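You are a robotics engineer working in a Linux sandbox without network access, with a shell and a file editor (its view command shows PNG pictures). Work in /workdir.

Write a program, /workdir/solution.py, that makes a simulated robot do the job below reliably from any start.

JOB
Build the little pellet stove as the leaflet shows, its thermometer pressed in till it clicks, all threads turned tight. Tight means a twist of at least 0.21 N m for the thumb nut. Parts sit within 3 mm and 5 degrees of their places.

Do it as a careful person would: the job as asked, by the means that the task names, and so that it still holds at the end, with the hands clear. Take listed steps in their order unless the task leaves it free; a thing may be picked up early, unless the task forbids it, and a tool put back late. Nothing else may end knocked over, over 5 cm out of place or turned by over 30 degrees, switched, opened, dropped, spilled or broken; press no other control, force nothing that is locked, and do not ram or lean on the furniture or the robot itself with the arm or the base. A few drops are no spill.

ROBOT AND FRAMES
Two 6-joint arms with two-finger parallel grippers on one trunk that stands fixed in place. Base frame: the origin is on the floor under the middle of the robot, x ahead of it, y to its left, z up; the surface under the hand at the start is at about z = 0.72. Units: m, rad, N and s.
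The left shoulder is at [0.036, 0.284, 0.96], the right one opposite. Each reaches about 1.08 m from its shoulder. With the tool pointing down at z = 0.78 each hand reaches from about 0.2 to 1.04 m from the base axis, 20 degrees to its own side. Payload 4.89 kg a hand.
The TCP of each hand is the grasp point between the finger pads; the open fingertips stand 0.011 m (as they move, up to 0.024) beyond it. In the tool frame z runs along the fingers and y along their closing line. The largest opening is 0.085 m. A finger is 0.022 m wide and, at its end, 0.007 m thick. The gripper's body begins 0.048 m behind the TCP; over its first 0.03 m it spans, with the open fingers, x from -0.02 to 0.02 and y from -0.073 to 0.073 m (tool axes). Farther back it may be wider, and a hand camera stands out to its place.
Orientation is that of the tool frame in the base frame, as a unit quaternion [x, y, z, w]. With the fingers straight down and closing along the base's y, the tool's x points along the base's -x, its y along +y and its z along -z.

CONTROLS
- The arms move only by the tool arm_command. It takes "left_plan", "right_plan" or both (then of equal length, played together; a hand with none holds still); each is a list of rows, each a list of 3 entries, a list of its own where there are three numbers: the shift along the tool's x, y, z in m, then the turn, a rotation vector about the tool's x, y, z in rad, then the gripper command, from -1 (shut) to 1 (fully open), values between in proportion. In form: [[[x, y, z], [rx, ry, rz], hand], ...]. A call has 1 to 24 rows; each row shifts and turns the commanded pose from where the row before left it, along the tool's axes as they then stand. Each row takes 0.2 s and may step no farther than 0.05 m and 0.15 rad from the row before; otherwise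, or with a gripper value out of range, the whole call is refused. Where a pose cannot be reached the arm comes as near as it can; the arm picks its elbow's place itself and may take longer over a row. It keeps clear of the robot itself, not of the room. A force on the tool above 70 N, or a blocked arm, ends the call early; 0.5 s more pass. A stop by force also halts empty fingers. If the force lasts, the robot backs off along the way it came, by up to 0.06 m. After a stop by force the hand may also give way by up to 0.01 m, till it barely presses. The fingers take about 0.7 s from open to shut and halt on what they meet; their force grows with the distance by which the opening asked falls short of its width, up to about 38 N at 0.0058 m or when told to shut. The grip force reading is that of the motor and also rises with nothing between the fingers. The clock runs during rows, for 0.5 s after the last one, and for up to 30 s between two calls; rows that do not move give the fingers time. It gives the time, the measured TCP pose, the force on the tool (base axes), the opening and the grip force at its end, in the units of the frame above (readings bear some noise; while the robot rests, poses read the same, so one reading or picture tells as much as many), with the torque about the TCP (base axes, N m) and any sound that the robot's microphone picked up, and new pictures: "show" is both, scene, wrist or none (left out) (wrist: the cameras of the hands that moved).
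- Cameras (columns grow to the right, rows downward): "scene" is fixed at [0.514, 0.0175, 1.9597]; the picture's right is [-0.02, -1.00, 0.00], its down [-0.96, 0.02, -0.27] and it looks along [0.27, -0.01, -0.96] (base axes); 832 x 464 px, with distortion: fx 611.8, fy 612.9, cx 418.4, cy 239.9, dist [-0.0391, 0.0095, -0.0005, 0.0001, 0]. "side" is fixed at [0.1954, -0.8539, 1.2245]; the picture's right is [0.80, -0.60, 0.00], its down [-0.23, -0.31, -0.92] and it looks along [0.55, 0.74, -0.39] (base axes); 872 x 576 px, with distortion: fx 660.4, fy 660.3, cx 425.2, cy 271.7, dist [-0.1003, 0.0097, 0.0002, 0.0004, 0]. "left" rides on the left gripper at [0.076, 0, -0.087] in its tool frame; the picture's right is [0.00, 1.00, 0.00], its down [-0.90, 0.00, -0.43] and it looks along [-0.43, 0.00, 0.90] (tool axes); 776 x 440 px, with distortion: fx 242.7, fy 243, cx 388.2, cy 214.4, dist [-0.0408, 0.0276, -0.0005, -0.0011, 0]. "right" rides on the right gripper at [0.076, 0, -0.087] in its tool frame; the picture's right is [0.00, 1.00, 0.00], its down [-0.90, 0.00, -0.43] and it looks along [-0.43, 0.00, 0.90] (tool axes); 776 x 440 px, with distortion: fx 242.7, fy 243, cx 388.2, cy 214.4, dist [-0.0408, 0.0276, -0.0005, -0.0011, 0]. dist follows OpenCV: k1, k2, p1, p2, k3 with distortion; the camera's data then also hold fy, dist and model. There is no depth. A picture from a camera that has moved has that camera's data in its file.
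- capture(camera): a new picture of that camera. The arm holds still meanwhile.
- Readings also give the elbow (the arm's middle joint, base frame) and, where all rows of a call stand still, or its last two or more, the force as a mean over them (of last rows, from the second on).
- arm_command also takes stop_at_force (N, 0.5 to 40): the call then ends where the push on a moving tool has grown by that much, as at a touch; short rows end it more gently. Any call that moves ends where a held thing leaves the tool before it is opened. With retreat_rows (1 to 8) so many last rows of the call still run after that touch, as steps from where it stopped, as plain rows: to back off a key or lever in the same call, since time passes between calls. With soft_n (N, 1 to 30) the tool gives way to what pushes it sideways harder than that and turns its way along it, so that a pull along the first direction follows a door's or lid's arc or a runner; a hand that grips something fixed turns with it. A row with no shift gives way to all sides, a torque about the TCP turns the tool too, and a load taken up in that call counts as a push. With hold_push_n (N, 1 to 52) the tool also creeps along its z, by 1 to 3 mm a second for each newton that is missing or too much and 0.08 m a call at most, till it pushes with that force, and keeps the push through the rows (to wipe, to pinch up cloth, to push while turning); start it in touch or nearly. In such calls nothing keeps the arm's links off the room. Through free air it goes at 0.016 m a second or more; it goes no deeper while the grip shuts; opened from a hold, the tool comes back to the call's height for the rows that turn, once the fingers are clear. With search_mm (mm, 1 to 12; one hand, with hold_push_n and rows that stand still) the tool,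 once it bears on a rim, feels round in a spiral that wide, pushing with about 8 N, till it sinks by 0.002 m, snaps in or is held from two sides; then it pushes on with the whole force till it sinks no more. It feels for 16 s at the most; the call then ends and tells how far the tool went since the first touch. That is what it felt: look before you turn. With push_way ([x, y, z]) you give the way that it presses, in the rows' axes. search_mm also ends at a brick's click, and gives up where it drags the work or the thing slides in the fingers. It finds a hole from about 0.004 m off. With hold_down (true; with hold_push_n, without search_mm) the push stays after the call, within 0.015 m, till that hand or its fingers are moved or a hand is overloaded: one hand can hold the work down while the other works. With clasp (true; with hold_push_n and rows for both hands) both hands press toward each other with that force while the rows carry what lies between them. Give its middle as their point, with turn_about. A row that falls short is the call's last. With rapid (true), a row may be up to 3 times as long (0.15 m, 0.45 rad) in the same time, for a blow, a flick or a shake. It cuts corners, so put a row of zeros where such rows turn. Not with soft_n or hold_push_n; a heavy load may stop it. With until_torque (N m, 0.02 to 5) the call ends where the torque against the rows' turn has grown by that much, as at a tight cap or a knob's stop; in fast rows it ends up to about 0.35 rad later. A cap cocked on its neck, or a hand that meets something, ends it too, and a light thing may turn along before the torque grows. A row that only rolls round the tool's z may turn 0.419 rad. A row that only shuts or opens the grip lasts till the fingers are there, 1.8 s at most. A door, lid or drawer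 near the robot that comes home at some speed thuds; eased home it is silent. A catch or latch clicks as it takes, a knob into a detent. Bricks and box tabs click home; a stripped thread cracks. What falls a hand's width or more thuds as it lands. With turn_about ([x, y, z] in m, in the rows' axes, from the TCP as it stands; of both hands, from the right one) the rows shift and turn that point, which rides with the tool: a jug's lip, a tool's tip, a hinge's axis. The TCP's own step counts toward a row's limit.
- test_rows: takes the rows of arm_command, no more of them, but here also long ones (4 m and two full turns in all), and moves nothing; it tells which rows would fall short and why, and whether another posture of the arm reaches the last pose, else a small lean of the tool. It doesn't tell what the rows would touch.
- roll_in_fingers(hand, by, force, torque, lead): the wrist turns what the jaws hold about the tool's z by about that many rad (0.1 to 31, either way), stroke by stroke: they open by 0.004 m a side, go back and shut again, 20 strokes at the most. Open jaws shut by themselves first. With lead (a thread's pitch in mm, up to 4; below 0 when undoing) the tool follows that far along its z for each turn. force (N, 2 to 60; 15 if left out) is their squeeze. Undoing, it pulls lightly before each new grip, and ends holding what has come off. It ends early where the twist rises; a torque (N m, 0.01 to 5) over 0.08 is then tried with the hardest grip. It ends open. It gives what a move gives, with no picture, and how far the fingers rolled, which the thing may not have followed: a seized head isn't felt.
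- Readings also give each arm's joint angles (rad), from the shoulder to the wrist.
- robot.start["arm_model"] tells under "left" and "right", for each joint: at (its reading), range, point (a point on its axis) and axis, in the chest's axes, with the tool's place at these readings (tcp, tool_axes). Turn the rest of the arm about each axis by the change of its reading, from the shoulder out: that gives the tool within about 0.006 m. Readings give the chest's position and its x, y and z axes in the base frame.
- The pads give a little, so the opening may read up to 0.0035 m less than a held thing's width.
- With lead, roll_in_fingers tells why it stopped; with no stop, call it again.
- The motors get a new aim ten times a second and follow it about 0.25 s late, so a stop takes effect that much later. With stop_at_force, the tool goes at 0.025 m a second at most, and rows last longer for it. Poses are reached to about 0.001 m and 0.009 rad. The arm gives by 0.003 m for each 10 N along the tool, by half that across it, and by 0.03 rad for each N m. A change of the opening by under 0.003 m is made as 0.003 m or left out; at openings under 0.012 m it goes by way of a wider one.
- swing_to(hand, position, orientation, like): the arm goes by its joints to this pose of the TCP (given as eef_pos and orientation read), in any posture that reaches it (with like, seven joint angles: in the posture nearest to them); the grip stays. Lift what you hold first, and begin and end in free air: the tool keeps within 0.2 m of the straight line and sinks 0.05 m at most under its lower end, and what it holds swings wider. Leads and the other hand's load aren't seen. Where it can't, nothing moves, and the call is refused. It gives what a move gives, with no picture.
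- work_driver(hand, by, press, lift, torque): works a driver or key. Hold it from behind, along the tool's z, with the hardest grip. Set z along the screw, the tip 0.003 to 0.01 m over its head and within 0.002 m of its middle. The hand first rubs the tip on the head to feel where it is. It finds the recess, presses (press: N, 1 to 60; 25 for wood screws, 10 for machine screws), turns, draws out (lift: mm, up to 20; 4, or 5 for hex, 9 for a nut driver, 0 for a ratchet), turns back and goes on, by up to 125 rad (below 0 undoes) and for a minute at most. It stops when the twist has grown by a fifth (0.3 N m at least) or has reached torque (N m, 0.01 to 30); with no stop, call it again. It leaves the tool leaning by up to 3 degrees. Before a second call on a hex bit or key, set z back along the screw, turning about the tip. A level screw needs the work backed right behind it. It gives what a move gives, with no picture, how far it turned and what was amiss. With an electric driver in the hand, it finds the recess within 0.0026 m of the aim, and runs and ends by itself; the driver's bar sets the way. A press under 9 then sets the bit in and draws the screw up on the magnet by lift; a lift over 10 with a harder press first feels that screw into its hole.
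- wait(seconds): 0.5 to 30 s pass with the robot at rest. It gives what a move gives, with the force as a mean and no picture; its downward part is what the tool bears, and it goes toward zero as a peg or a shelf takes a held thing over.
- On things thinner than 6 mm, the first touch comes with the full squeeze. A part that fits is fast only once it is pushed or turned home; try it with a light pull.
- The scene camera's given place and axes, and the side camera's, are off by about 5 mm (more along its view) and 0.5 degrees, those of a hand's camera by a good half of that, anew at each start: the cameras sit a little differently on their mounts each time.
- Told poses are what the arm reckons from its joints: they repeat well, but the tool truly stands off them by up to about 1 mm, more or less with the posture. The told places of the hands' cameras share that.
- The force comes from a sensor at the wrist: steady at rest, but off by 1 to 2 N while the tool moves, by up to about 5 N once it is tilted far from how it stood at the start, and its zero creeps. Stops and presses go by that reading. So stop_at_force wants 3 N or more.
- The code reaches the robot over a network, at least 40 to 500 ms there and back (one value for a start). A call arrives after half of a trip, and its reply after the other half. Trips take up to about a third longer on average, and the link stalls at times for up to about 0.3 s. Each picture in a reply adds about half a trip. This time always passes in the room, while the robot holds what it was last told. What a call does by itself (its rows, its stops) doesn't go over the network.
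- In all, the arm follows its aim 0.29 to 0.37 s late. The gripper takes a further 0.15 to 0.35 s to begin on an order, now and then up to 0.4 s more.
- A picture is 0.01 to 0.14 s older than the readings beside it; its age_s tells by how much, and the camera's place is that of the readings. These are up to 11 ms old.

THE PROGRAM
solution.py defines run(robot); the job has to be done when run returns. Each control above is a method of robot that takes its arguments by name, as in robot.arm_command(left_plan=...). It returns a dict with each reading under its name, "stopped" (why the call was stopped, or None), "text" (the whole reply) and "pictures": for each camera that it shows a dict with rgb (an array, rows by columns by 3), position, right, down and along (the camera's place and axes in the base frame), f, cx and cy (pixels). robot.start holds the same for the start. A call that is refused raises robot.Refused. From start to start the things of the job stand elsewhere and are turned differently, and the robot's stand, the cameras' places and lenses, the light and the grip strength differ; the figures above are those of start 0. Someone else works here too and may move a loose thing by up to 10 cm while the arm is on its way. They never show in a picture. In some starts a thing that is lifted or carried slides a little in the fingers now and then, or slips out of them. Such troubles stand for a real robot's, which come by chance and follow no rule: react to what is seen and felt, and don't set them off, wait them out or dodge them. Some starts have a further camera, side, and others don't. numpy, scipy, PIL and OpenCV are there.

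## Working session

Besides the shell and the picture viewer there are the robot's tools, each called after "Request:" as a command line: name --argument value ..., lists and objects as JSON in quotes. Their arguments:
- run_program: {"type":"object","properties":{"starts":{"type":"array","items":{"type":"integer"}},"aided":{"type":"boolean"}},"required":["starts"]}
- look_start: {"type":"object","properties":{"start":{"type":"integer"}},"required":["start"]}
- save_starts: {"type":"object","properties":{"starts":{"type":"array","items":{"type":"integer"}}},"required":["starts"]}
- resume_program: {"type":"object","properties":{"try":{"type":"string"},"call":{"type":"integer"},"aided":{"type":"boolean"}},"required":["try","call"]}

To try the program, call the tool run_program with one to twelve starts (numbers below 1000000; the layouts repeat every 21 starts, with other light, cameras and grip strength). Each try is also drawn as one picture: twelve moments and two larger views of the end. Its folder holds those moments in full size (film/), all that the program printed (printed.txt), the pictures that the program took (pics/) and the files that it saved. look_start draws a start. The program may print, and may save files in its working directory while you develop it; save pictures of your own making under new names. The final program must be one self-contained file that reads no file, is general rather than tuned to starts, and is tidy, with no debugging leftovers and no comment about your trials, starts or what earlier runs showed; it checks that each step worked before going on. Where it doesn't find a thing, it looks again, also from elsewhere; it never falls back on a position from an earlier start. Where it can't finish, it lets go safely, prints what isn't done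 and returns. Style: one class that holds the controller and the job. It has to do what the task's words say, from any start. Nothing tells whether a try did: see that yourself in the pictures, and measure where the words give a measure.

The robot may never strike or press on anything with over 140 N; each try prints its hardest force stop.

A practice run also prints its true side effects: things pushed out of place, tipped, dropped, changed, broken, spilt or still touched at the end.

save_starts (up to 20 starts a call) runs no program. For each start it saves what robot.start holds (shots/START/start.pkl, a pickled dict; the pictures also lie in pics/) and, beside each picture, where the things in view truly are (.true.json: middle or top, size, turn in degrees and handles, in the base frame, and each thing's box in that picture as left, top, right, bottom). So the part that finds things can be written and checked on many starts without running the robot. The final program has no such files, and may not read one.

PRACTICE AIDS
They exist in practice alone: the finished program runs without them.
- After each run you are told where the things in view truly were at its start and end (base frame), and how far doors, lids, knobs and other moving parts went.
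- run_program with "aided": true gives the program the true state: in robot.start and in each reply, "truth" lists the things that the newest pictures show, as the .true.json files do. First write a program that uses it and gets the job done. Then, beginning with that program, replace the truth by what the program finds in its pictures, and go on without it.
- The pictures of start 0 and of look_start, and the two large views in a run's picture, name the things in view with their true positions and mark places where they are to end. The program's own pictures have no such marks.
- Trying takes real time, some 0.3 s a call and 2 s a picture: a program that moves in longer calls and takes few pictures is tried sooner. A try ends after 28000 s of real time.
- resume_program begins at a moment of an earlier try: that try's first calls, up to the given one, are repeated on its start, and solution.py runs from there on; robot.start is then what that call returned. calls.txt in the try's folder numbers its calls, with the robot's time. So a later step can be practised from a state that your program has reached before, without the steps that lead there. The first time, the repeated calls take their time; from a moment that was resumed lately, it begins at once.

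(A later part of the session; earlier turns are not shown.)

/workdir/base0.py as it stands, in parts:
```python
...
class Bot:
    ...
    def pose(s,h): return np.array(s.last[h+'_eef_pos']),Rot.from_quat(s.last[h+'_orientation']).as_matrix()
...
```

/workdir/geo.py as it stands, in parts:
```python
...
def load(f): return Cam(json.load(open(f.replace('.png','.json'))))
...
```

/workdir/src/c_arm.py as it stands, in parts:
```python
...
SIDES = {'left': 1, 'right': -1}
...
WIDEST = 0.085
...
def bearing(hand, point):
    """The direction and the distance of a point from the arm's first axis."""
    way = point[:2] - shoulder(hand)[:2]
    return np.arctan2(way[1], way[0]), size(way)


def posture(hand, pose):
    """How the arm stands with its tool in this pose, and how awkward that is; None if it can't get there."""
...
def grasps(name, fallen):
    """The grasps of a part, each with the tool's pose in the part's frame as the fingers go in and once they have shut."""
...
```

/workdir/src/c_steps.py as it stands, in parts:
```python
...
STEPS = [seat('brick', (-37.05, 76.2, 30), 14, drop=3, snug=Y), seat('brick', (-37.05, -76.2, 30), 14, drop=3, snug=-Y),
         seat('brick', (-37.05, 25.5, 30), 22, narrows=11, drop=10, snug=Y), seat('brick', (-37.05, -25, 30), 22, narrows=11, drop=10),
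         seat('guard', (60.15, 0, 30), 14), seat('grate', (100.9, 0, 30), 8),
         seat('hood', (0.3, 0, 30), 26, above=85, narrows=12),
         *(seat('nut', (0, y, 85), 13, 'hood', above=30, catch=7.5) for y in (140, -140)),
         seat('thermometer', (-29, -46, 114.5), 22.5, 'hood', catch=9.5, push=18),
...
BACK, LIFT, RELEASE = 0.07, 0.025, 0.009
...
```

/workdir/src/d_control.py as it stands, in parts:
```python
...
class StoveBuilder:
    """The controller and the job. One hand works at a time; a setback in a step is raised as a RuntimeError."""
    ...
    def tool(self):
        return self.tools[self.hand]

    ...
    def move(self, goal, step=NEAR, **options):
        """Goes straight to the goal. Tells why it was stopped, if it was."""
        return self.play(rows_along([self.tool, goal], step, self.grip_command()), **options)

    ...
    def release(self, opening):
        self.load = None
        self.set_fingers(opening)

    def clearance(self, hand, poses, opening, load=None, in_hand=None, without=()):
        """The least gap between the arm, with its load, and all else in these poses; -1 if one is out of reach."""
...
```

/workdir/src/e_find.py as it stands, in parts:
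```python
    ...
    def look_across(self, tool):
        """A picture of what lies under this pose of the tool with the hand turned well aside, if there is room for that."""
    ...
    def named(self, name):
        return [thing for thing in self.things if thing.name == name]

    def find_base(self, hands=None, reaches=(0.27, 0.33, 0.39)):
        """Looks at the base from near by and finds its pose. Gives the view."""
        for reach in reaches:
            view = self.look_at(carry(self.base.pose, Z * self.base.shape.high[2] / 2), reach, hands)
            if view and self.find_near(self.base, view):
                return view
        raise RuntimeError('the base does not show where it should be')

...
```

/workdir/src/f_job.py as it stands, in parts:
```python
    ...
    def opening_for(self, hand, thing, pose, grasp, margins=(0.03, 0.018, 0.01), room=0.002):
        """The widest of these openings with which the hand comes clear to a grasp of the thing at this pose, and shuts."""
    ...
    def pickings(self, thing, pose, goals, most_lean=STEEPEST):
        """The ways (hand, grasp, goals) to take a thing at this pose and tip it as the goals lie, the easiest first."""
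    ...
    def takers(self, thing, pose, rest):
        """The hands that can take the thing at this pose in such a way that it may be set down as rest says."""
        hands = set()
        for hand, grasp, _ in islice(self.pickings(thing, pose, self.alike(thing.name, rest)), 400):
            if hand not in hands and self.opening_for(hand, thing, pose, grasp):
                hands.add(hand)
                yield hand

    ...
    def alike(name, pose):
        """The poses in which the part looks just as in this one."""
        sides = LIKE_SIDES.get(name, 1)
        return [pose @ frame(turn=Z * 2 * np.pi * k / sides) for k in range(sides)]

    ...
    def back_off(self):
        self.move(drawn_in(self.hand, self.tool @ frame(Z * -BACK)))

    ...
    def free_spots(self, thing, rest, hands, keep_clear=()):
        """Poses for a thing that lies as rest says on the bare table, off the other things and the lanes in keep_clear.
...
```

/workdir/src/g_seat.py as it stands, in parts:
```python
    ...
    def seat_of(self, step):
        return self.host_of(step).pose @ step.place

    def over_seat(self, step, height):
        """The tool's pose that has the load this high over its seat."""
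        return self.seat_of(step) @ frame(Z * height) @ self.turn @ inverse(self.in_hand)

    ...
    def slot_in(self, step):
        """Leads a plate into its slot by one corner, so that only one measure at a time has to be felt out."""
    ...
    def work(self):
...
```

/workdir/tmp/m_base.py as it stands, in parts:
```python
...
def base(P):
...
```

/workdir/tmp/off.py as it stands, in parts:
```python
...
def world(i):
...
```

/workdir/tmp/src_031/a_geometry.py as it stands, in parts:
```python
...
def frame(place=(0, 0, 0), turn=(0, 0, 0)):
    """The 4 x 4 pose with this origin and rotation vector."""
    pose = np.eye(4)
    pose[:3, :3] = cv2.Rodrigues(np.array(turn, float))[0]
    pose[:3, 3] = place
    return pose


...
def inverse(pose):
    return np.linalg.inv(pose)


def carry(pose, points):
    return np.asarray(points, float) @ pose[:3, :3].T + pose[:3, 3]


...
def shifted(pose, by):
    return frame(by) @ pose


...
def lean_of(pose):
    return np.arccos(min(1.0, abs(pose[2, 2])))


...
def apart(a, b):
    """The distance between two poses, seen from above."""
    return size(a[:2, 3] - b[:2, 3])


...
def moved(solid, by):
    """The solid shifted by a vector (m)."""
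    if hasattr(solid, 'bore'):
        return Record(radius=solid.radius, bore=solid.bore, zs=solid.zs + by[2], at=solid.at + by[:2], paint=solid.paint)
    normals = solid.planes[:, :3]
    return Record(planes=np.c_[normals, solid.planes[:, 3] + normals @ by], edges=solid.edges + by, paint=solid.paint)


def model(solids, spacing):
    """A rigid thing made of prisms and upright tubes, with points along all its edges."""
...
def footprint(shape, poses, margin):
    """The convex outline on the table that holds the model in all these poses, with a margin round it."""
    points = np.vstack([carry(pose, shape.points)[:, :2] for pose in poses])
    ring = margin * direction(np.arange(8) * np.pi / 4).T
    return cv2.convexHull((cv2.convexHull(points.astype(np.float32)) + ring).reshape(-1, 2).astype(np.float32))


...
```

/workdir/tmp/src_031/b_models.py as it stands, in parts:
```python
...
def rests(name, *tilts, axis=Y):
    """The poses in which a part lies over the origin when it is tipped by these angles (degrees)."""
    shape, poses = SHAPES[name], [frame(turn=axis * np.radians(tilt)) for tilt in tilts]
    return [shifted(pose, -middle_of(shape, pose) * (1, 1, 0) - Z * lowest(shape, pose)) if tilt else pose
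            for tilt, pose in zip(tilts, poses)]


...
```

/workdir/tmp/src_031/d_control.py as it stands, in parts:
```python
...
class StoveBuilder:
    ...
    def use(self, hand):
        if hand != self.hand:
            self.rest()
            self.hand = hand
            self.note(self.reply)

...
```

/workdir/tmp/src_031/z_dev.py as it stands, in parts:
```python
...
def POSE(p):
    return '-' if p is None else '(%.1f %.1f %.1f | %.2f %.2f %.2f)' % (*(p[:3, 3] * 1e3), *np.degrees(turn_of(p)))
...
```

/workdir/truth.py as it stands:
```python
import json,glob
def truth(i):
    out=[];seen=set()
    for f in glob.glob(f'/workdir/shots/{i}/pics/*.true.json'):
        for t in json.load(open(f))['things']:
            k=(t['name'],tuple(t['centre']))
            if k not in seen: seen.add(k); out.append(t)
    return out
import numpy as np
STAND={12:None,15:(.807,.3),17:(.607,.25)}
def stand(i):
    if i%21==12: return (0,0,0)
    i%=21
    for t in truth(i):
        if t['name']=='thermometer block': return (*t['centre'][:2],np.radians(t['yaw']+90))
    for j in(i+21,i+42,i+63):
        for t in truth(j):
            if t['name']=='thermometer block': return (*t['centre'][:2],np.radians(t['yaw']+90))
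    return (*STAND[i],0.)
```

```bash
cd /workdir; cat > tmp/sim.py <<'E'
exec(open('/workdir/tmp/off.py').read())
import traceback
VERB=False
def LOG(*a):
    s=' '.join(map(str,a))
    if VERB or s.startswith(('park','SETBACK','  draw rack','work place')): print('    ',s,flush=True)
def SAVE(*a): pass
class Refused(Exception): pass
class Sim(StoveBuilder):
    rows=0
    def note(s,reply):
        if not hasattr(s,'tools'): return StoveBuilder.note(s,reply)
        s.width=s.widths[s.hand]
        if s.load: s.load.pose=s.tool@s.in_hand
    def play(s,rows,**o):
        for sh,tu,g in rows:
            s.tools[s.hand]=s.tool@frame(sh,tu); s.rows+=1
        s.widths[s.hand]=max(s.opening[s.hand],s.held_width if s.load else s.gw or 0)
        s.reply={**s.reply,'stopped':None,'text':'click'}; s.note(s.reply)
        if not posture(s.hand,s.tool): print('     !! out of reach',s.hand,POSE(s.tool),traceback.extract_stack()[-3].name)
    gw=None
    def close_on(s,thing,grasp,look_first):
        s.gw=grasp.width; r=StoveBuilder.close_on(s,thing,grasp,False); s.gw=None; return r
    def look(s): return None
    def look_at(s,*a,**k):
        s.look=lambda:1
        return StoveBuilder.look_at(s,*a,**k)
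    def find_near(s,t,v): return True
    def rate(s,t,v,p,freely=False): return p,1
    def check_hold(s,v): pass
    def measure(s,*a): return 1
    def calibrate(s): pass
    def survey(s): pass
    def insert(s,step):
        s.move(s.over_seat(step, step.depth + 0.008)); 
        if step.name=='guard': s.slot_in(step)
        s.move(s.over_seat(step,step.short))
    def screw_down(s,step):
        nut,s.load=s.load,None; s.release(s.held_width+RELEASE); s.back_off()
    def check_seat(s,thing,step):
        s.look_across(s.tool)
        s.things=[t for t in s.things if t is not thing]; s.done.append(step)
        s.base.shape=model(s.base.shape.solids+[moved(q,step.place[:3,3]) for q in thing.shape.solids],5)
    def sway_of_guard(s):
        s.find_base(reaches=(0.22,0.27,0.33)); return s.sways.pop(0)
def sim(i):
    b=world(i); b.__class__=Sim; b.widths=dict.fromkeys(SIDES,WIDEST); b.robot=Record(Refused=Refused); b.sways=[-.004,.004,0]; b.last_place=b.home
    for h in SIDES: b.tools[h]=b.rests[h]
    need={'brick':4,'nut':2}
    miss=[n for n in {s.name for s in STEPS} if len(b.named(n))!=need.get(n,1)]
    t0=time.time(); print('layout',i,'missing',miss,flush=True)
    try: b.work()
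    except Exception: traceback.print_exc(limit=-3)
    print('   rows',b.rows,'base',POSE(inverse(b.home)@b.base.pose),'%.0fs'%(time.time()-t0),flush=True)
if __name__=='__main__':
    for a in sys.argv[1:]:
        if a=='v': VERB=True
        else: sim(int(a))
E
(OMP_NUM_THREADS=1 timeout 560 ./py tmp/sim.py 1 3 6 8 0 2 4 5 7 9 10 > tmp/sim_a.txt 2>&1 &) ; OMP_NUM_THREADS=1 timeout 560 ./py tmp/sim.py 19 15 13 14 11 12 16 17 18 20 > tmp/sim_b.txt 2>&1; sleep 5; cat tmp/sim_a.txt tmp/sim_b.txt
```

```text
layout 1 missing []
     work place 0.55 (-124.4 -3.5 0.0 | 0.00 0.00 -16.73) (-38.6 -10.4 0.0 | 0.00 0.00 -15.00) -0.06 ['lid', 'nut']
     park lid (613.5 250.0 720.0 | 0.00 0.00 69.00) tilt 0 lean 0
     park nut (633.5 -10.0 720.0 | 0.00 0.00 -61.00) tilt 0 lean 0
     SETBACK the hood is out of reach
the hood is out of reach; trying again
     SETBACK the hood is out of reach
the hood is out of reach; trying again
     SETBACK the hood is out of reach
the hood is out of reach; trying again
     SETBACK the hood is out of reach
the hood is out of reach; trying again
     SETBACK the hood is out of reach
Stopped because the hood is out of reach. Not done: hood, nut, nut, thermometer, front, hopper, lid, chimney, cowl.
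   rows 1175 base (-38.6 -10.4 0.0 | 0.00 0.00 -15.00) 21s
layout 3 missing []
     work place 0.18 (-39.7 5.6 0.0 | 0.00 0.00 -2.21) (-39.7 5.6 0.0 | 0.00 0.00 -2.21) 0 []
     SETBACK the hood is out of reach
the hood is out of reach; trying again
     SETBACK the hood is out of reach
the hood is out of reach; trying again
     SETBACK the hood is out of reach
the hood is out of reach; trying again
     SETBACK the hood is out of reach
the hood is out of reach; trying again
     SETBACK the hood is out of reach
Stopped because the hood is out of reach. Not done: hood, nut, nut, thermometer, front, hopper, lid, chimney, cowl.
   rows 906 base (-39.7 5.6 0.0 | 0.00 0.00 -2.21) 13s
layout 6 missing []
     work place 0.19 (-34.5 -2.1 0.0 | 0.00 0.00 -5.49) (-34.5 -2.1 0.0 | 0.00 0.00 -5.49) -0.06 []
     SETBACK the brick is out of reach
the brick is out of reach; trying again
     SETBACK the brick is out of reach
the brick is out of reach; trying again
     SETBACK the brick is out of reach
the brick is out of reach; trying again
     SETBACK the brick is out of reach
the brick is out of reach; trying again
     SETBACK the brick is out of reach
Stopped because the brick is out of reach. Not done: brick, guard, grate, hood, nut, nut, thermometer, front, hopper, lid, chimney, cowl.
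   rows 381 base (-34.5 -2.1 0.0 | 0.00 0.00 -5.49) 12s
layout 8 missing []
     work place 0.47 (-115.8 -60.6 0.0 | 0.00 0.00 2.17) (-38.6 -10.4 0.0 | 0.00 0.00 -15.00) -0.06 ['brick']
     park brick (593.5 10.0 720.0 | 0.00 0.00 90.00) tilt 0 lean 0
       draw rack 0.015 0.0 -0.05235987755982989
     park nut (613.5 310.0 720.0 | -0.00 -0.00 -118.00) tilt 0 lean 0
The stove is built.
   rows 2287 base (-38.6 -10.4 0.0 | 0.00 0.00 -15.00) 26s
layout 0 missing []
     work place 0.24 (-39.7 5.6 0.0 | 0.00 0.00 -2.21) (-39.7 5.6 0.0 | 0.00 0.00 -2.21) 0 ['nut']
     park nut (623.5 -30.0 720.0 | -0.00 -0.00 -179.00) tilt 0 lean 0
     park nut (583.5 310.0 720.0 | 0.00 0.00 -66.00) tilt 0 lean 8
The stove is built.
   rows 2062 base (-39.7 5.6 0.0 | 0.00 0.00 -2.21) 26s
layout 2 missing []
     work place 0.09 (-9.8 -5.0 0.0 | 0.00 0.00 0.22) (-9.8 -5.0 0.0 | 0.00 0.00 0.22) -0.06 []
     SETBACK the brick is out of reach
the brick is out of reach; trying again
     SETBACK the brick is out of reach
the brick is out of reach; trying again
     SETBACK the brick is out of reach
the brick is out of reach; trying again
     SETBACK the brick is out of reach
the brick is out of reach; trying again
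     SETBACK the brick is out of reach
Stopped because the brick is out of reach. Not done: brick, guard, grate, hood, nut, nut, thermometer, front, hopper, lid, chimney, cowl.
   rows 351 base (-9.8 -5.0 0.0 | 0.00 0.00 0.22) 21s
layout 4 missing []
     work place 0.33 (-37.5 -8.2 0.0 | 0.00 0.00 -3.57) (-37.5 -8.2 0.0 | 0.00 0.00 -3.57) -0.06 ['thermometer']
     park nut (603.5 310.0 720.0 | -0.00 -0.00 -141.00) tilt 0 lean 0
The stove is built.
   rows 2030 base (-37.5 -8.2 0.0 | 0.00 0.00 -3.57) 20s
layout 5 missing []
     work place 0.1 (-29.1 4.0 0.0 | 0.00 0.00 -7.09) (-29.1 4.0 0.0 | 0.00 0.00 -7.09) -0.06 []
     park nut (953.5 550.0 720.0 | -0.00 -0.00 -120.00) tilt 0 lean 23
The stove is built.
   rows 1932 base (-29.1 4.0 0.0 | 0.00 0.00 -7.09) 23s
layout 7 missing []
     work place 0.06 (-14.6 2.0 0.0 | 0.00 0.00 -3.70) (-14.6 2.0 0.0 | 0.00 0.00 -3.70) -0.06 []
The stove is built.
   rows 1835 base (-14.6 2.0 0.0 | 0.00 0.00 -3.70) 13s
layout 9 missing []
     work place 0.1 (-38.1 13.9 0.0 | 0.00 0.00 1.44) (-38.1 13.9 0.0 | 0.00 0.00 1.44) 0.06 ['nut']
     park nut (573.5 110.0 720.0 | 0.00 0.00 -28.00) tilt 0 lean 0
     park nut (693.5 410.0 720.0 | -0.00 -0.00 -154.00) tilt 0 lean 30
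The stove is built.
   rows 2045 base (-38.1 13.9 0.0 | 0.00 0.00 1.44) 34s
layout 10 missing []
     work place 0.22 (-27.5 -14.2 0.0 | 0.00 0.00 0.59) (-27.5 -14.2 0.0 | 0.00 0.00 0.59) -0.06 []
     park nut (603.5 310.0 720.0 | -0.00 -0.00 -139.00) tilt 0 lean 15
The stove is built.
   rows 1971 base (-27.5 -14.2 0.0 | 0.00 0.00 0.59) 28s
layout 19 missing []
     work place 0.24 (-36.6 5.1 0.0 | 0.00 0.00 -8.74) (-36.6 5.1 0.0 | 0.00 0.00 -8.74) -0.06 ['lid']
     park lid (643.5 270.0 720.0 | 0.00 0.00 101.00) tilt 0 lean 0
     park brick (623.5 50.0 720.0 | -0.00 -0.00 -96.00) tilt 0 lean 52
       draw rack 0.02 0.0 -0.05235987755982989
     SETBACK the hood is out of reach
the hood is out of reach; trying again
     SETBACK the hood is out of reach
the hood is out of reach; trying again
     SETBACK the hood is out of reach
the hood is out of reach; trying again
     SETBACK the hood is out of reach
the hood is out of reach; trying again
     SETBACK the hood is out of reach
Stopped because the hood is out of reach. Not done: hood, nut, nut, thermometer, front, hopper, lid, chimney, cowl.
   rows 1178 base (-36.6 5.1 0.0 | 0.00 0.00 -8.74) 19s
layout 15 missing []
     work place 0.49 (-124.4 -3.5 0.0 | 0.00 0.00 -16.73) (-38.6 -10.4 0.0 | 0.00 0.00 -15.00) -0.06 ['nut']
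     park nut (613.5 190.0 720.0 | 0.00 0.00 23.00) tilt 0 lean 0
       draw rack 0.015 0.3490658503988659 -0.20943951023931956
     park hood (753.5 -170.0 720.0 | -0.00 -0.00 -117.00) tilt 0 lean 53
     park nut (673.5 250.0 720.0 | 0.00 0.00 39.00) tilt 0 lean 15
The stove is built.
   rows 2336 base (-38.6 -10.4 0.0 | 0.00 0.00 -15.00) 29s
layout 13 missing []
     work place 0.22 (-36.6 5.1 0.0 | 0.00 0.00 -8.74) (-36.6 5.1 0.0 | 0.00 0.00 -8.74) -0.06 ['brick']
     park brick (663.5 -80.0 720.0 | 0.00 0.00 159.00) tilt 0 lean 0
     park grate (863.5 -440.0 720.0 | 0.00 0.00 90.00) tilt 0 lean 0
     park nut (943.5 500.0 720.0 | 0.00 0.00 165.00) tilt 0 lean 30
The stove is built.
   rows 2136 base (-36.6 5.1 0.0 | 0.00 0.00 -8.74) 25s
layout 14 missing []
     work place 0.22 (-36.6 5.1 0.0 | 0.00 0.00 -8.74) (-36.6 5.1 0.0 | 0.00 0.00 -8.74) -0.06 ['brick']
     park brick (623.5 -80.0 720.0 | 0.00 0.00 112.00) tilt 0 lean 0
     SETBACK the nut is out of reach
the nut is out of reach; trying again
     SETBACK the nut is out of reach
the nut is out of reach; trying again
     SETBACK the nut is out of reach
the nut is out of reach; trying again
     SETBACK the nut is out of reach
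the nut is out of reach; trying again
     SETBACK the nut is out of reach
Stopped because the nut is out of reach. Not done: nut, thermometer, front, hopper, lid, chimney, cowl.
   rows 1201 base (-36.6 5.1 0.0 | 0.00 0.00 -8.74) 29s
layout 11 missing []
     work place 0.16 (-36.6 5.1 0.0 | 0.00 0.00 -8.74) (-36.6 5.1 0.0 | 0.00 0.00 -8.74) -0.06 []
     SETBACK the brick is out of reach
the brick is out of reach; trying again
     SETBACK the brick is out of reach
the brick is out of reach; trying again
     SETBACK the brick is out of reach
the brick is out of reach; trying again
     SETBACK the brick is out of reach
the brick is out of reach; trying again
     SETBACK the brick is out of reach
Stopped because the brick is out of reach. Not done: brick, guard, grate, hood, nut, nut, thermometer, front, hopper, lid, chimney, cowl.
   rows 373 base (-36.6 5.1 0.0 | 0.00 0.00 -8.74) 20s
layout 12 missing []
     work place 0.0 (0.0 0.0 0.0 | 0.00 0.00 -0.00) (0.0 0.0 0.0 | 0.00 0.00 -0.00) 0 []
     park nut (966.5 -338.0 720.0 | -0.00 -0.00 -141.00) tilt 0 lean 23
The stove is built.
   rows 1818 base (0.0 0.0 0.0 | 0.00 0.00 -0.00) 11s
layout 16 missing []
     work place 0.16 (-36.6 5.1 0.0 | 0.00 0.00 -8.74) (-36.6 5.1 0.0 | 0.00 0.00 -8.74) -0.06 []
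     park nut (763.5 500.0 720.0 | 0.00 0.00 160.00) tilt 0 lean 8
The stove is built.
   rows 1924 base (-36.6 5.1 0.0 | 0.00 0.00 -8.74) 24s
layout 17 missing []
     work place 0.0 (0.0 0.0 0.0 | 0.00 0.00 0.00) (0.0 0.0 0.0 | 0.00 0.00 0.00) 0 []
     park nut (733.5 500.0 720.0 | 0.00 0.00 -35.00) tilt 0 lean 15
The stove is built.
   rows 1917 base (0.0 0.0 0.0 | 0.00 0.00 0.00) 26s
layout 18 missing []
     work place 0.17 (0.0 0.0 0.0 | 0.00 0.00 0.00) (0.0 0.0 0.0 | 0.00 0.00 0.00) 0 []
     park nut (533.5 360.0 720.0 | 0.00 0.00 -87.00) tilt 0 lean 23
The stove is built.
   rows 1851 base (0.0 0.0 0.0 | 0.00 0.00 0.00) 25s
layout 20 missing []
     work place 0.3 (-36.6 5.1 0.0 | 0.00 0.00 -8.74) (-36.6 5.1 0.0 | 0.00 0.00 -8.74) -0.06 ['brick', 'nut']
     park brick (623.5 130.0 720.0 | -0.00 -0.00 -98.00) tilt 0 lean 0
     park nut (563.5 230.0 720.0 | -0.00 -0.00 -116.00) tilt 0 lean 0
     park brick (803.5 -210.0 720.0 | 0.00 0.00 -8.00) tilt 0 lean 0
     park nut (783.5 570.0 720.0 | 0.00 0.00 20.00) tilt 0 lean 30
The stove is built.
   rows 2212 base (-36.6 5.1 0.0 | 0.00 0.00 -8.74) 33s
```

```bash
cd /workdir; cat > tmp/t20.py <<'E'
exec(open('/workdir/tmp/off.py').read())
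import matplotlib; matplotlib.use('Agg'); import matplotlib.pyplot as plt
L=list(map(int,sys.argv[1:])); fig,ax=plt.subplots(2,(len(L)+1)//2,figsize=(5*((len(L)+1)//2),9)); 
for i,a in zip(L,ax.ravel()):
    b=world(i)
    for t in b.things:
        f=footprint(t.shape,[t.pose],0)[:,0]; a.fill(-f[:,1],f[:,0],alpha=.5); a.text(-t.pose[1,3],t.pose[0,3],t.name[:4],fontsize=7)
    c=carry(b.table,[(-.41,-.6,0),(.41,-.6,0),(.41,.6,0),(-.41,.6,0),(-.41,-.6,0)]); a.plot(-c[:,1],c[:,0],'k')
    th=np.linspace(-1.5,1.5,50)
    for s in (1,-1):
        for r,ls in ((.92,'-'),(1.06,':')): a.plot(-(.42*s+r*np.sin(th)),.06+r*np.cos(th),'r'+ls,lw=.6)
    a.set_aspect('equal'); a.set_title(i); a.set_xlim(-.9,.7); a.set_ylim(.3,1.3)
plt.tight_layout(); plt.savefig('/workdir/tmp/lay.png',dpi=80)
E
./py tmp/t20.py 1 3 19 6 2 11 14 15 2>&1 | tail -3
```

```text
    import matplotlib; matplotlib.use('Agg'); import matplotlib.pyplot as plt
    ^^^^^^^^^^^^^^^^^
ModuleNotFoundError: No module named 'matplotlib'
```

```bash
cd /workdir; cat > tmp/t20.py <<'E'
exec(open('/workdir/tmp/off.py').read())
def plot(b,title):
    im=np.full((330,520,3),255,'u1'); px=lambda p:np.c_[(.85-p[:,1])*330,(1.3-p[:,0])*330].astype('i4')
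    for t in b.things:
        f=footprint(t.shape,[t.pose],0)[:,0]; cv2.polylines(im,[px(f)],True,(200,80,0),1); cv2.putText(im,t.name[:3],tuple(map(int,px(t.pose[None,:2,3])[0]-(10,0))),0,.33,(0,0,0))
    cv2.polylines(im,[px(carry(b.table,[(-.41,-.6,0),(.41,-.6,0),(.41,.6,0),(-.41,.6,0)]))],True,(0,0,0))
    th=np.linspace(-1.5,1.5,50)
    for s in (1,-1):
        for r,c in ((.92,(0,0,255)),(1.06,(170,170,255))): cv2.polylines(im,[px(np.c_[.06+r*np.cos(th),.42*s+r*np.sin(th)])],False,c)
    cv2.putText(im,str(title),(5,20),0,.7,(0,0,0)); return im
if __name__=='__main__':
    ims=[plot(world(int(i)),i) for i in sys.argv[1:]]; ims+=[ims[0]*0]*(-len(ims)%3)
    cv2.imwrite('/workdir/tmp/lay.png',np.vstack([np.hstack(ims[k:k+3]) for k in range(0,len(ims),3)]))
E
./py tmp/t20.py 1 3 19 6 2 11 14 15 8 2>&1 | tail -3
```

```text
(no output)
```

View /workdir/tmp/lay.png

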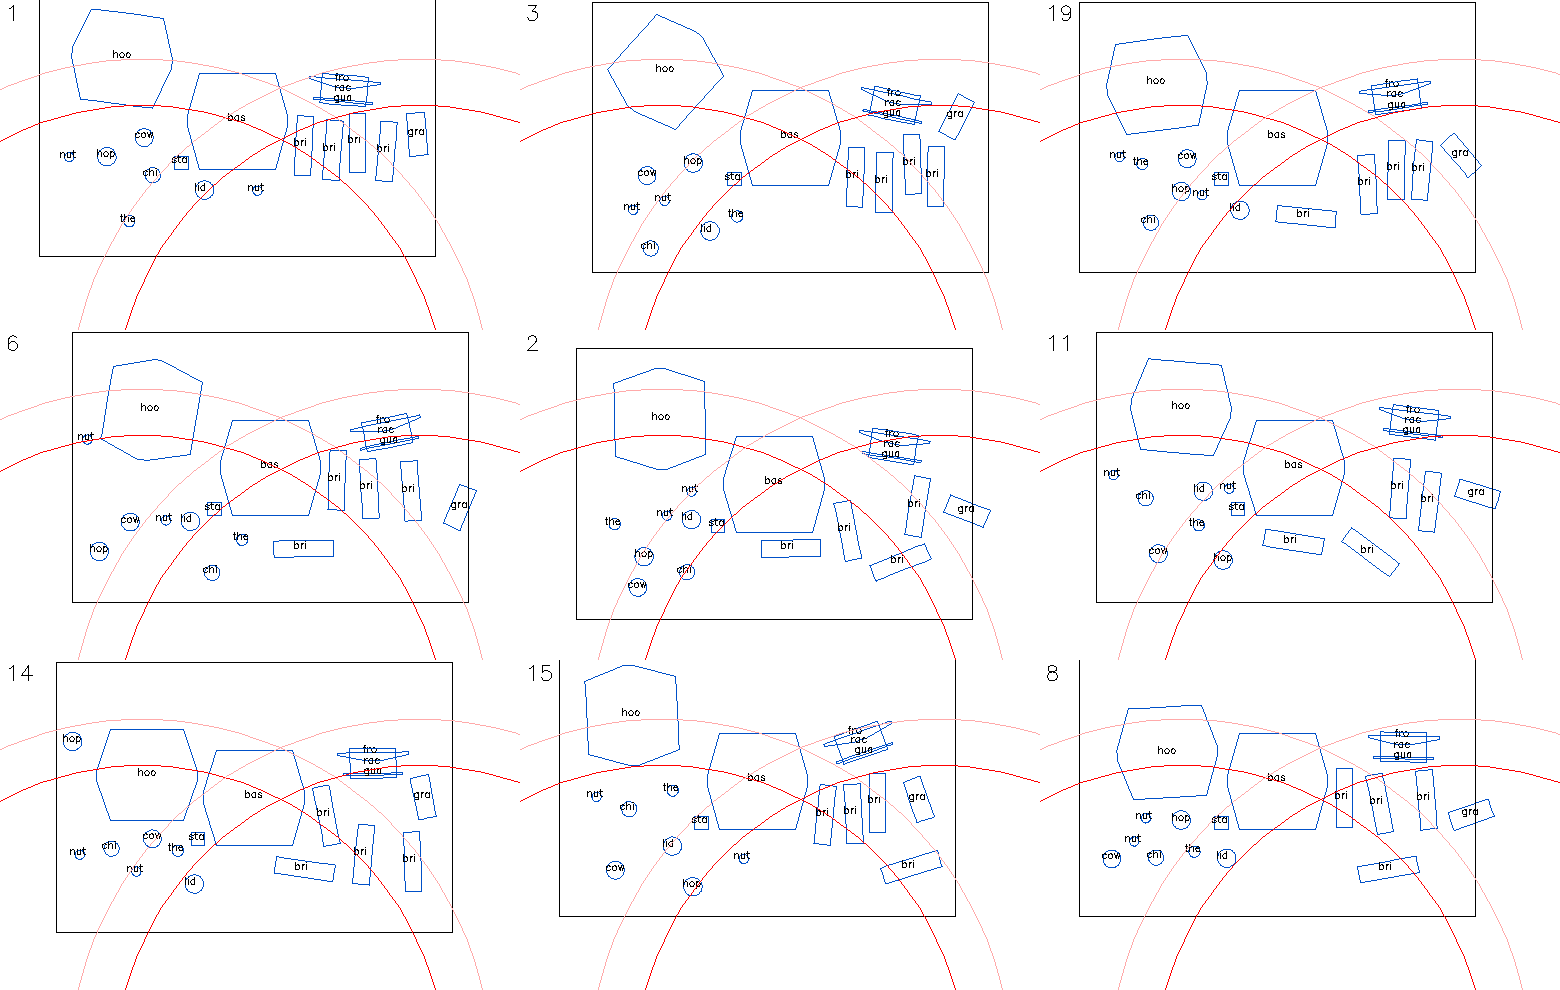

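```bash
cd /workdir; cat > tmp/t21.py <<'E'
__name__='x'
exec(open('/workdir/tmp/sim.py').read())
class Stop(Exception): pass
def upto(i,name,n=0):
    b=world(i); b.__class__=Sim; b.widths=dict.fromkeys(SIDES,WIDEST); b.robot=Record(Refused=Refused); b.sways=[0]; b.last_place=b.home
    for h in SIDES: b.tools[h]=b.rests[h]
    old=b.install
    def inst(step):
        if step is [s for s in STEPS if s.name==name][n]: raise Stop
        old(step)
    b.install=inst
    try: b.work()
    except Stop: pass
    return b
if len(sys.argv)>1:
  for i in map(int,sys.argv[1:]):
    b=upto(i,'hood'); h=b.named('hood')[0]; step=STEPS[6]
    print(i,'hood',POSE(h.pose),'r',bearing('left',h.pose[:3,3]),'seat',POSE(b.seat_of(step)),[bearing(s,b.seat_of(step)[:3,3]) for s in SIDES])
    for g in grasps('hood',False):
        ok=[s[0] for s in SIDES if posture(s,h.pose@g.pose) and b.opening_for(s,h,h.pose,g)]
        en=[s[0]+'%.2f'%a.strain for s in SIDES if (a:=posture(s,shifted(b.seat_of(step)@g.pose,Z*step.above)))]
        if ok or en: print('   ',g.width,(g.pose[:3,2]).round(2),(g.pose[:3,0]).round(1),ok,en)
    sp=list(islice(b.free_spots(h,np.eye(4),['left']),1500)); print('  spots',len(sp),[POSE(s) for s in sp[:3]])
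E
./py tmp/t21.py 1 3 19 2>&1 | cut -c1-220
```

```text
     work place 0.55 (-124.4 -3.5 0.0 | 0.00 0.00 -16.73) (-38.6 -10.4 0.0 | 0.00 0.00 -15.00) -0.06 ['lid', 'nut']
     park lid (613.5 250.0 720.0 | 0.00 0.00 69.00) tilt 0 lean 0
     park nut (633.5 -10.0 720.0 | 0.00 0.00 -61.00) tilt 0 lean 0
1 hood (1125.5 479.6 720.0 | 0.00 0.00 173.00) r (np.float64(0.055854482092165376), np.float64(1.0671380664970544)) seat (895.2 119.6 750.0 | 0.00 0.00 -15.00) [(np.float64(-0.345317502835873), np.float64(0.8875463575132
    0.0174 [ 0.87  0.   -0.5 ] [-0.5  0.  -0.9] [] ['l0.00', 'r0.11']
    0.0174 [ 0.79  0.   -0.61] [-0.6  0.  -0.8] [] ['l0.00', 'r0.18']
    0.0174 [ 0.71  0.   -0.71] [-0.7  0.  -0.7] [] ['l0.00', 'r0.36']
    0.0174 [ 0.61  0.   -0.79] [-0.8  0.  -0.6] [] ['l0.00']
    0.0174 [ 0.5   0.   -0.87] [-0.9  0.  -0.5] [] ['l0.00']
    0.0174 [ 0.38  0.   -0.92] [-0.9  0.  -0.4] [] ['l0.00']
    0.0174 [ 0.26  0.   -0.97] [-1.   0.  -0.3] [] ['l0.00']
    0.0174 [ 0.13  0.   -0.99] [-1.   0.  -0.1] [] ['l0.11']
    0.0174 [-0.61  0.   -0.79] [-0.8  0.   0.6] ['l'] []
    0.0174 [-0.71  0.   -0.71] [-0.7  0.   0.7] ['l'] []
    0.0174 [-0.79  0.   -0.61] [-0.6  0.   0.8] ['l'] []
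    0.0174 [-0.87  0.   -0.5 ] [-0.5  0.   0.9] ['l'] []
    0.0174 [-0.87  0.   -0.5 ] [ 0.5 -0.  -0.9] ['l'] []
    0.0174 [-0.79  0.   -0.61] [ 0.6 -0.  -0.8] ['l'] []
    0.0174 [-0.71  0.   -0.71] [ 0.7 -0.  -0.7] ['l'] []
    0.0174 [-0.61  0.   -0.79] [ 0.8 -0.  -0.6] ['l'] []
    0.0174 [ 0.71 -0.   -0.71] [ 0.7 -0.   0.7] [] ['r0.46']
    0.0174 [ 0.79 -0.   -0.61] [ 0.6 -0.   0.8] [] ['r0.27']
    0.0174 [ 0.87 -0.   -0.5 ] [ 0.5 -0.   0.9] [] ['r0.22']
    0.07 [ 0.    0.61 -0.79] [0.  0.8 0.6] [] ['r0.54']
    0.07 [ 0.    0.71 -0.71] [0.  0.7 0.7] [] ['r0.20']
    0.07 [ 0.    0.79 -0.61] [0.  0.6 0.8] [] ['r0.12']
    0.07 [ 0.    0.87 -0.5 ] [0.  0.5 0.9] [] ['r0.12']
    0.07 [ 0.    0.87 -0.5 ] [-0.  -0.5 -0.9] [] ['r0.04']
    0.07 [ 0.    0.79 -0.61] [-0.  -0.6 -0.8] [] ['r0.04']
    0.07 [ 0.    0.71 -0.71] [-0.  -0.7 -0.7] [] ['r0.13']
    0.07 [ 0.    0.61 -0.79] [-0.  -0.8 -0.6] [] ['r0.47']
  spots 311 ['(1053.5 510.0 720.0 | 0.00 0.00 23.00)', '(1053.5 530.0 720.0 | -0.00 -0.00 -157.00)', '(1053.5 530.0 720.0 | 0.00 0.00 23.00)']
     work place 0.18 (-39.7 5.6 0.0 | 0.00 0.00 -2.21) (-39.7 5.6 0.0 | 0.00 0.00 -2.21) 0 []
3 hood (1083.3 410.6 720.0 | -0.00 -0.00 -132.00) r (np.float64(-0.00918434817269038), np.float64(1.0233851192382595)) seat (844.1 35.6 750.0 | 0.00 0.00 -2.21) [(np.float64(-0.4558203542178826), np.float64(0.87325997008
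    0.0174 [ 0.87  0.   -0.5 ] [-0.5  0.  -0.9] [] ['l0.01', 'r0.01']
    0.0174 [ 0.79  0.   -0.61] [-0.6  0.  -0.8] [] ['l0.01', 'r0.02']
    0.0174 [ 0.71  0.   -0.71] [-0.7  0.  -0.7] [] ['l0.01', 'r0.02']
    0.0174 [ 0.61  0.   -0.79] [-0.8  0.  -0.6] [] ['l0.01', 'r0.02']
    0.0174 [ 0.5   0.   -0.87] [-0.9  0.  -0.5] [] ['l0.01', 'r0.02']
    0.0174 [ 0.38  0.   -0.92] [-0.9  0.  -0.4] [] ['l0.01', 'r0.02']
    0.0174 [ 0.26  0.   -0.97] [-1.   0.  -0.3] [] ['l0.01', 'r0.02']
    0.0174 [ 0.13  0.   -0.99] [-1.   0.  -0.1] [] ['l0.01']
    0.0174 [-0.79  0.   -0.61] [-0.6  0.   0.8] ['l'] []
    0.0174 [-0.87  0.   -0.5 ] [-0.5  0.   0.9] ['l'] []
    0.0174 [-0.87  0.   -0.5 ] [ 0.5 -0.  -0.9] ['l'] []
    0.0174 [-0.79  0.   -0.61] [ 0.6 -0.  -0.8] ['l'] []
    0.0174 [ 0.13 -0.   -0.99] [ 1.  -0.   0.1] [] ['l0.42']
    0.0174 [ 0.26 -0.   -0.97] [ 1.  -0.   0.3] [] ['l0.41', 'r0.25']
    0.0174 [ 0.38 -0.   -0.92] [ 0.9 -0.   0.4] [] ['l0.41', 'r0.25']
    0.0174 [ 0.5  -0.   -0.87] [ 0.9 -0.   0.5] [] ['l0.42', 'r0.26']
    0.0174 [ 0.61 -0.   -0.79] [ 0.8 -0.   0.6] [] ['l0.43', 'r0.28']
    0.0174 [ 0.71 -0.   -0.71] [ 0.7 -0.   0.7] [] ['l0.45', 'r0.30']
    0.0174 [ 0.79 -0.   -0.61] [ 0.6 -0.   0.8] [] ['l0.48', 'r0.34']
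    0.0174 [ 0.87 -0.   -0.5 ] [ 0.5 -0.   0.9] [] ['r0.40']
    0.07 [ 0.   -0.87 -0.5 ] [ 0.   0.5 -0.9] [] ['l0.08']
    0.07 [ 0.   -0.79 -0.61] [ 0.   0.6 -0.8] [] ['l0.08']
    0.07 [ 0.   -0.71 -0.71] [ 0.   0.7 -0.7] [] ['l0.07']
    0.07 [ 0.   -0.61 -0.79] [ 0.   0.8 -0.6] [] ['l0.07']
    0.07 [ 0.   -0.5  -0.87] [ 0.   0.9 -0.5] [] ['l0.07']
    0.07 [ 0.   -0.38 -0.92] [ 0.   0.9 -0.4] [] ['l0.07']
    0.07 [ 0.   -0.26 -0.97] [ 0.   1.  -0.3] [] ['l0.07']
    0.07 [ 0.   -0.13 -0.99] [ 0.   1.  -0.1] [] ['l0.27']
    0.07 [ 0.    0.26 -0.97] [0.  1.  0.3] [] ['r0.49']
    0.07 [ 0.    0.38 -0.92] [0.  0.9 0.4] [] ['r0.16']
    0.07 [ 0.    0.5  -0.87] [0.  0.9 0.5] [] ['r0.09']
    0.07 [ 0.    0.61 -0.79] [0.  0.8 0.6] [] ['r0.09']
    0.07 [ 0.    0.71 -0.71] [0.  0.7 0.7] [] ['r0.09']
    0.07 [ 0.    0.79 -0.61] [0.  0.6 0.8] [] ['r0.09']
    0.07 [ 0.    0.87 -0.5 ] [0.  0.5 0.9] [] ['r0.10']
    0.07 [ 0.    0.87 -0.5 ] [-0.  -0.5 -0.9] [] ['r0.06']
    0.07 [ 0.    0.79 -0.61] [-0.  -0.6 -0.8] [] ['r0.06']
    0.07 [ 0.    0.71 -0.71] [-0.  -0.7 -0.7] [] ['r0.06']
    0.07 [ 0.    0.61 -0.79] [-0.  -0.8 -0.6] [] ['r0.06']
    0.07 [ 0.    0.5  -0.87] [-0.  -0.9 -0.5] [] ['r0.06']
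    0.07 [ 0.    0.38 -0.92] [-0.  -0.9 -0.4] [] ['r0.13']
    0.07 [ 0.    0.26 -0.97] [-0.  -1.  -0.3] [] ['r0.45']
    0.07 [-0.   -0.13 -0.99] [-0.  -1.   0.1] [] ['l0.29']
    0.07 [-0.   -0.26 -0.97] [-0.  -1.   0.3] [] ['l0.09']
    0.07 [-0.   -0.38 -0.92] [-0.  -0.9  0.4] [] ['l0.09']
    0.07 [-0.   -0.5  -0.87] [-0.  -0.9  0.5] [] ['l0.09']
    0.07 [-0.   -0.61 -0.79] [-0.  -0.8  0.6] [] ['l0.08']
    0.07 [-0.   -0.71 -0.71] [-0.  -0.7  0.7] [] ['l0.08']
    0.07 [-0.   -0.79 -0.61] [-0.  -0.6  0.8] [] ['l0.08']
    0.07 [-0.   -0.87 -0.5 ] [-0.  -0.5  0.9] [] ['l0.08']
  spots 522 ['(1043.5 410.0 720.0 | -0.00 -0.00 -132.00)', '(1043.5 410.0 720.0 | -0.00 -0.00 -102.00)', '(1043.5 410.0 720.0 | -0.00 -0.00 -162.00)']
     work place 0.24 (-36.6 5.1 0.0 | 0.00 0.00 -8.74) (-36.6 5.1 0.0 | 0.00 0.00 -8.74) -0.06 ['lid']
     park lid (643.5 270.0 720.0 | 0.00 0.00 101.00) tilt 0 lean 0
     park brick (623.5 50.0 720.0 | -0.00 -0.00 -96.00) tilt 0 lean 52
       draw rack 0.02 0.0 -0.05235987755982989
19 hood (1046.5 496.4 720.0 | -0.00 -0.00 -173.00) r (np.float64(0.077320016922575), np.float64(0.9894300352021539)) seat (847.2 135.0 750.0 | 0.00 0.00 -8.74) [(np.float64(-0.3473339165754036), np.float64(0.837230492708
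    0.0174 [ 0.87  0.   -0.5 ] [-0.5  0.  -0.9] [] ['l0.00', 'r0.02']
    0.0174 [ 0.79  0.   -0.61] [-0.6  0.  -0.8] [] ['l0.00', 'r0.03']
    0.0174 [ 0.71  0.   -0.71] [-0.7  0.  -0.7] [] ['l0.00', 'r0.03']
    0.0174 [ 0.61  0.   -0.79] [-0.8  0.  -0.6] [] ['l0.00', 'r0.03']
    0.0174 [ 0.5   0.   -0.87] [-0.9  0.  -0.5] [] ['l0.00', 'r0.28']
    0.0174 [ 0.38  0.   -0.92] [-0.9  0.  -0.4] [] ['l0.00']
    0.0174 [ 0.26  0.   -0.97] [-1.   0.  -0.3] [] ['l0.00']
    0.0174 [ 0.13  0.   -0.99] [-1.   0.  -0.1] [] ['l0.00']
    0.0174 [ 0.  0. -1.] [-1.  0. -0.] [] ['l0.00']
    0.0174 [-0.87  0.   -0.5 ] [ 0.5 -0.  -0.9] ['l'] []
    0.0174 [-0.79  0.   -0.61] [ 0.6 -0.  -0.8] ['l'] []
    0.0174 [-0.71  0.   -0.71] [ 0.7 -0.  -0.7] ['l'] []
    0.0174 [-0.61  0.   -0.79] [ 0.8 -0.  -0.6] ['l'] []
    0.0174 [-0.5   0.   -0.87] [ 0.9 -0.  -0.5] ['l'] []
    0.0174 [-0.38  0.   -0.92] [ 0.9 -0.  -0.4] ['l'] []
    0.0174 [ 0.5  -0.   -0.87] [ 0.9 -0.   0.5] [] ['r0.37']
    0.0174 [ 0.61 -0.   -0.79] [ 0.8 -0.   0.6] [] ['r0.13']
    0.0174 [ 0.71 -0.   -0.71] [ 0.7 -0.   0.7] [] ['r0.13']
    0.0174 [ 0.79 -0.   -0.61] [ 0.6 -0.   0.8] [] ['r0.14']
    0.0174 [ 0.87 -0.   -0.5 ] [ 0.5 -0.   0.9] [] ['r0.21']
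    0.07 [ 0.   -0.87 -0.5 ] [ 0.   0.5 -0.9] [] ['l0.10']
    0.07 [ 0.   -0.79 -0.61] [ 0.   0.6 -0.8] [] ['l0.09']
    0.07 [ 0.   -0.71 -0.71] [ 0.   0.7 -0.7] [] ['l0.09']
    0.07 [ 0.   -0.61 -0.79] [ 0.   0.8 -0.6] [] ['l0.09']
    0.07 [ 0.   -0.5  -0.87] [ 0.   0.9 -0.5] [] ['l0.09']
    0.07 [ 0.   -0.38 -0.92] [ 0.   0.9 -0.4] [] ['l0.08']
    0.07 [ 0.   -0.26 -0.97] [ 0.   1.  -0.3] [] ['l0.08']
    0.07 [ 0.   -0.13 -0.99] [ 0.   1.  -0.1] [] ['l0.08']
    0.07 [ 0. -0. -1.] [ 0.  1. -0.] [] ['l0.08']
    0.07 [ 0.    0.13 -0.99] [0.  1.  0.1] [] ['l0.07']
    0.07 [ 0.    0.26 -0.97] [0.  1.  0.3] [] ['l0.15']
    0.07 [ 0.    0.38 -0.92] [0.  0.9 0.4] [] ['l0.24']
    0.07 [ 0.    0.5  -0.87] [0.  0.9 0.5] [] ['l0.35', 'r0.45']
    0.07 [ 0.    0.61 -0.79] [0.  0.8 0.6] [] ['l0.50', 'r0.12']
    0.07 [ 0.    0.71 -0.71] [0.  0.7 0.7] [] ['r0.11']
    0.07 [ 0.    0.79 -0.61] [0.  0.6 0.8] [] ['r0.11']
    0.07 [ 0.    0.87 -0.5 ] [0.  0.5 0.9] [] ['r0.11']
    0.07 [ 0.    0.87 -0.5 ] [-0.  -0.5 -0.9] [] ['r0.04']
    0.07 [ 0.    0.79 -0.61] [-0.  -0.6 -0.8] [] ['r0.05']
    0.07 [ 0.    0.71 -0.71] [-0.  -0.7 -0.7] [] ['r0.05']
    0.07 [ 0.    0.61 -0.79] [-0.  -0.8 -0.6] [] ['l0.53', 'r0.06']
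    0.07 [ 0.    0.5  -0.87] [-0.  -0.9 -0.5] [] ['l0.38', 'r0.39']
    0.07 [ 0.    0.38 -0.92] [-0.  -0.9 -0.4] [] ['l0.26']
    0.07 [ 0.    0.26 -0.97] [-0.  -1.  -0.3] [] ['l0.16']
    0.07 [ 0.    0.13 -0.99] [-0.  -1.  -0.1] [] ['l0.08']
    0.07 [ 0.  0. -1.] [-0. -1. -0.] [] ['l0.08']
    0.07 [-0.   -0.13 -0.99] [-0.  -1.   0.1] [] ['l0.08']
    0.07 [-0.   -0.26 -0.97] [-0.  -1.   0.3] [] ['l0.08']
    0.07 [-0.   -0.38 -0.92] [-0.  -0.9  0.4] [] ['l0.07']
    0.07 [-0.   -0.5  -0.87] [-0.  -0.9  0.5] [] ['l0.07']
    0.07 [-0.   -0.61 -0.79] [-0.  -0.8  0.6] [] ['l0.07']
    0.07 [-0.   -0.71 -0.71] [-0.  -0.7  0.7] [] ['l0.07']
    0.07 [-0.   -0.79 -0.61] [-0.  -0.6  0.8] [] ['l0.06']
    0.07 [-0.   -0.87 -0.5 ] [-0.  -0.5  0.9] [] ['l0.06']
  spots 711 ['(1043.5 490.0 720.0 | -0.00 -0.00 -173.00)', '(1043.5 490.0 720.0 | -0.00 -0.00 -143.00)', '(1043.5 490.0 720.0 | 0.00 0.00 157.00)']
```

```bash
cd /workdir; cat > tmp/t22.py <<'E'
import sys; A=sys.argv[1:]; sys.argv=sys.argv[:1]
exec(open('/workdir/tmp/t21.py').read())
exec(open('/workdir/tmp/t20.py').read().split('\n',1)[1])
b=upto(14,'nut',1); n=b.named('nut')[0]; step=STEPS[8]
print(POSE(n.pose),POSE(b.seat_of(step)),[bearing(s,b.seat_of(step)[:3,3]) for s in SIDES])
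for s in SIDES:
    for h in (0,0.03):
        print(s,h,sum(bool((a:=posture(s,shifted(b.seat_of(step)@g.held,Z*h))) and a.strain<.4) for g in grasps('nut',False) if lean_of(g.held)<.1), min([a.strain for g in grasps('nut',False) if lean_of(g.held)<.1 and (a:=posture(s,shifted(b.seat_of(step)@g.held,Z*h)))],default=9))
print(list(b.takers(n,n.pose,np.eye(4))))
cv2.imwrite('/workdir/tmp/lay.png',plot(b,14))
E
./py tmp/t22.py
```

```text
     work place 0.22 (-36.6 5.1 0.0 | 0.00 0.00 -8.74) (-36.6 5.1 0.0 | 0.00 0.00 -8.74) -0.06 ['brick']
     park brick (623.5 -80.0 720.0 | 0.00 0.00 112.00) tilt 0 lean 0
(710.0 608.0 720.0 | 0.00 0.00 -41.00) (825.7 -53.3 805.0 | 0.00 0.00 -8.74) [(np.float64(-0.5536731118235209), np.float64(0.9001583570371464)), (np.float64(0.44662769586881856), np.float64(0.8489480124838198))]
left 0 21 0.1845239020731665
left 0.03 19 0.2753416973212151
right 0 22 0.004150077365096468
right 0.03 22 0.004150077365096468
[]
```

```bash
cd /workdir; cat >> tmp/t22.py <<'E'
print(POSE(inverse(b.table)@n.pose),[(t.name,round(apart(t.pose,n.pose),3)) for t in b.things if apart(t.pose,n.pose)<.15])
t0=time.time(); k=0
for k,(hand,grasp,_) in enumerate(b.pickings(n,n.pose,b.alike('nut',np.eye(4)))):
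    if b.opening_for(hand,n,n.pose,grasp): print(k,hand,POSE(grasp.pose),np.degrees(lean_of(grasp.pose))); break
print(k,time.time()-t0)
res=[]
for g in grasps('nut',False):
    tool=n.pose@g.pose
    if posture('left',tool):
        way=[tool @ frame(Z * -back) for back in np.linspace(0, BACK, 4)] + [shifted(tool, Z * LIFT)]
        res.append((b.clearance('left',way,.038,without=[n]),round(np.degrees(lean_of(g.pose))),tool[:3,2].round(2),tool[:3,0].round(2)))
for r in sorted(res,key=lambda r:-r[0])[:10]: print(r)
E
./py tmp/t22.py | tail -14
```

```text
right 0.03 22 0.004150077365096468
[]
(-173.5 528.0 0.0 | 0.00 0.00 -41.00) [('chimney', np.float64(0.098)), ('nut', np.float64(0.0))]
365 4.1860973834991455
(np.float64(-0.0013431014518397386), 52, array([ 0.52,  0.6 , -0.61]), array([0.4 , 0.46, 0.79]))
(np.float64(-0.0014904611795574854), 52, array([-0.6 ,  0.52, -0.61]), array([-0.46,  0.4 ,  0.79]))
(np.float64(-0.0014913334952808), 45, array([ 0.46,  0.53, -0.71]), array([-0.46, -0.53, -0.71]))
(np.float64(-0.001491333495280918), 45, array([ 0.46,  0.53, -0.71]), array([0.46, 0.53, 0.71]))
(np.float64(-0.0014933753840259724), 60, array([-0.65,  0.57, -0.5 ]), array([-0.38,  0.33,  0.87]))
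(np.float64(-0.004335106333635923), 52, array([ 0.35,  0.71, -0.61]), array([0.27, 0.55, 0.79]))
(np.float64(-0.004651191505881724), 37, array([ 0.4 ,  0.46, -0.79]), array([0.52, 0.6 , 0.61]))
(np.float64(-0.004651191505881724), 38, array([ 0.4 ,  0.46, -0.79]), array([-0.52, -0.6 , -0.61]))
(np.float64(-0.004790804179410489), 45, array([-0.53,  0.46, -0.71]), array([-0.53,  0.46,  0.71]))
(np.float64(-0.004790804179410489), 45, array([-0.53,  0.46, -0.71]), array([ 0.53, -0.46, -0.71]))
```

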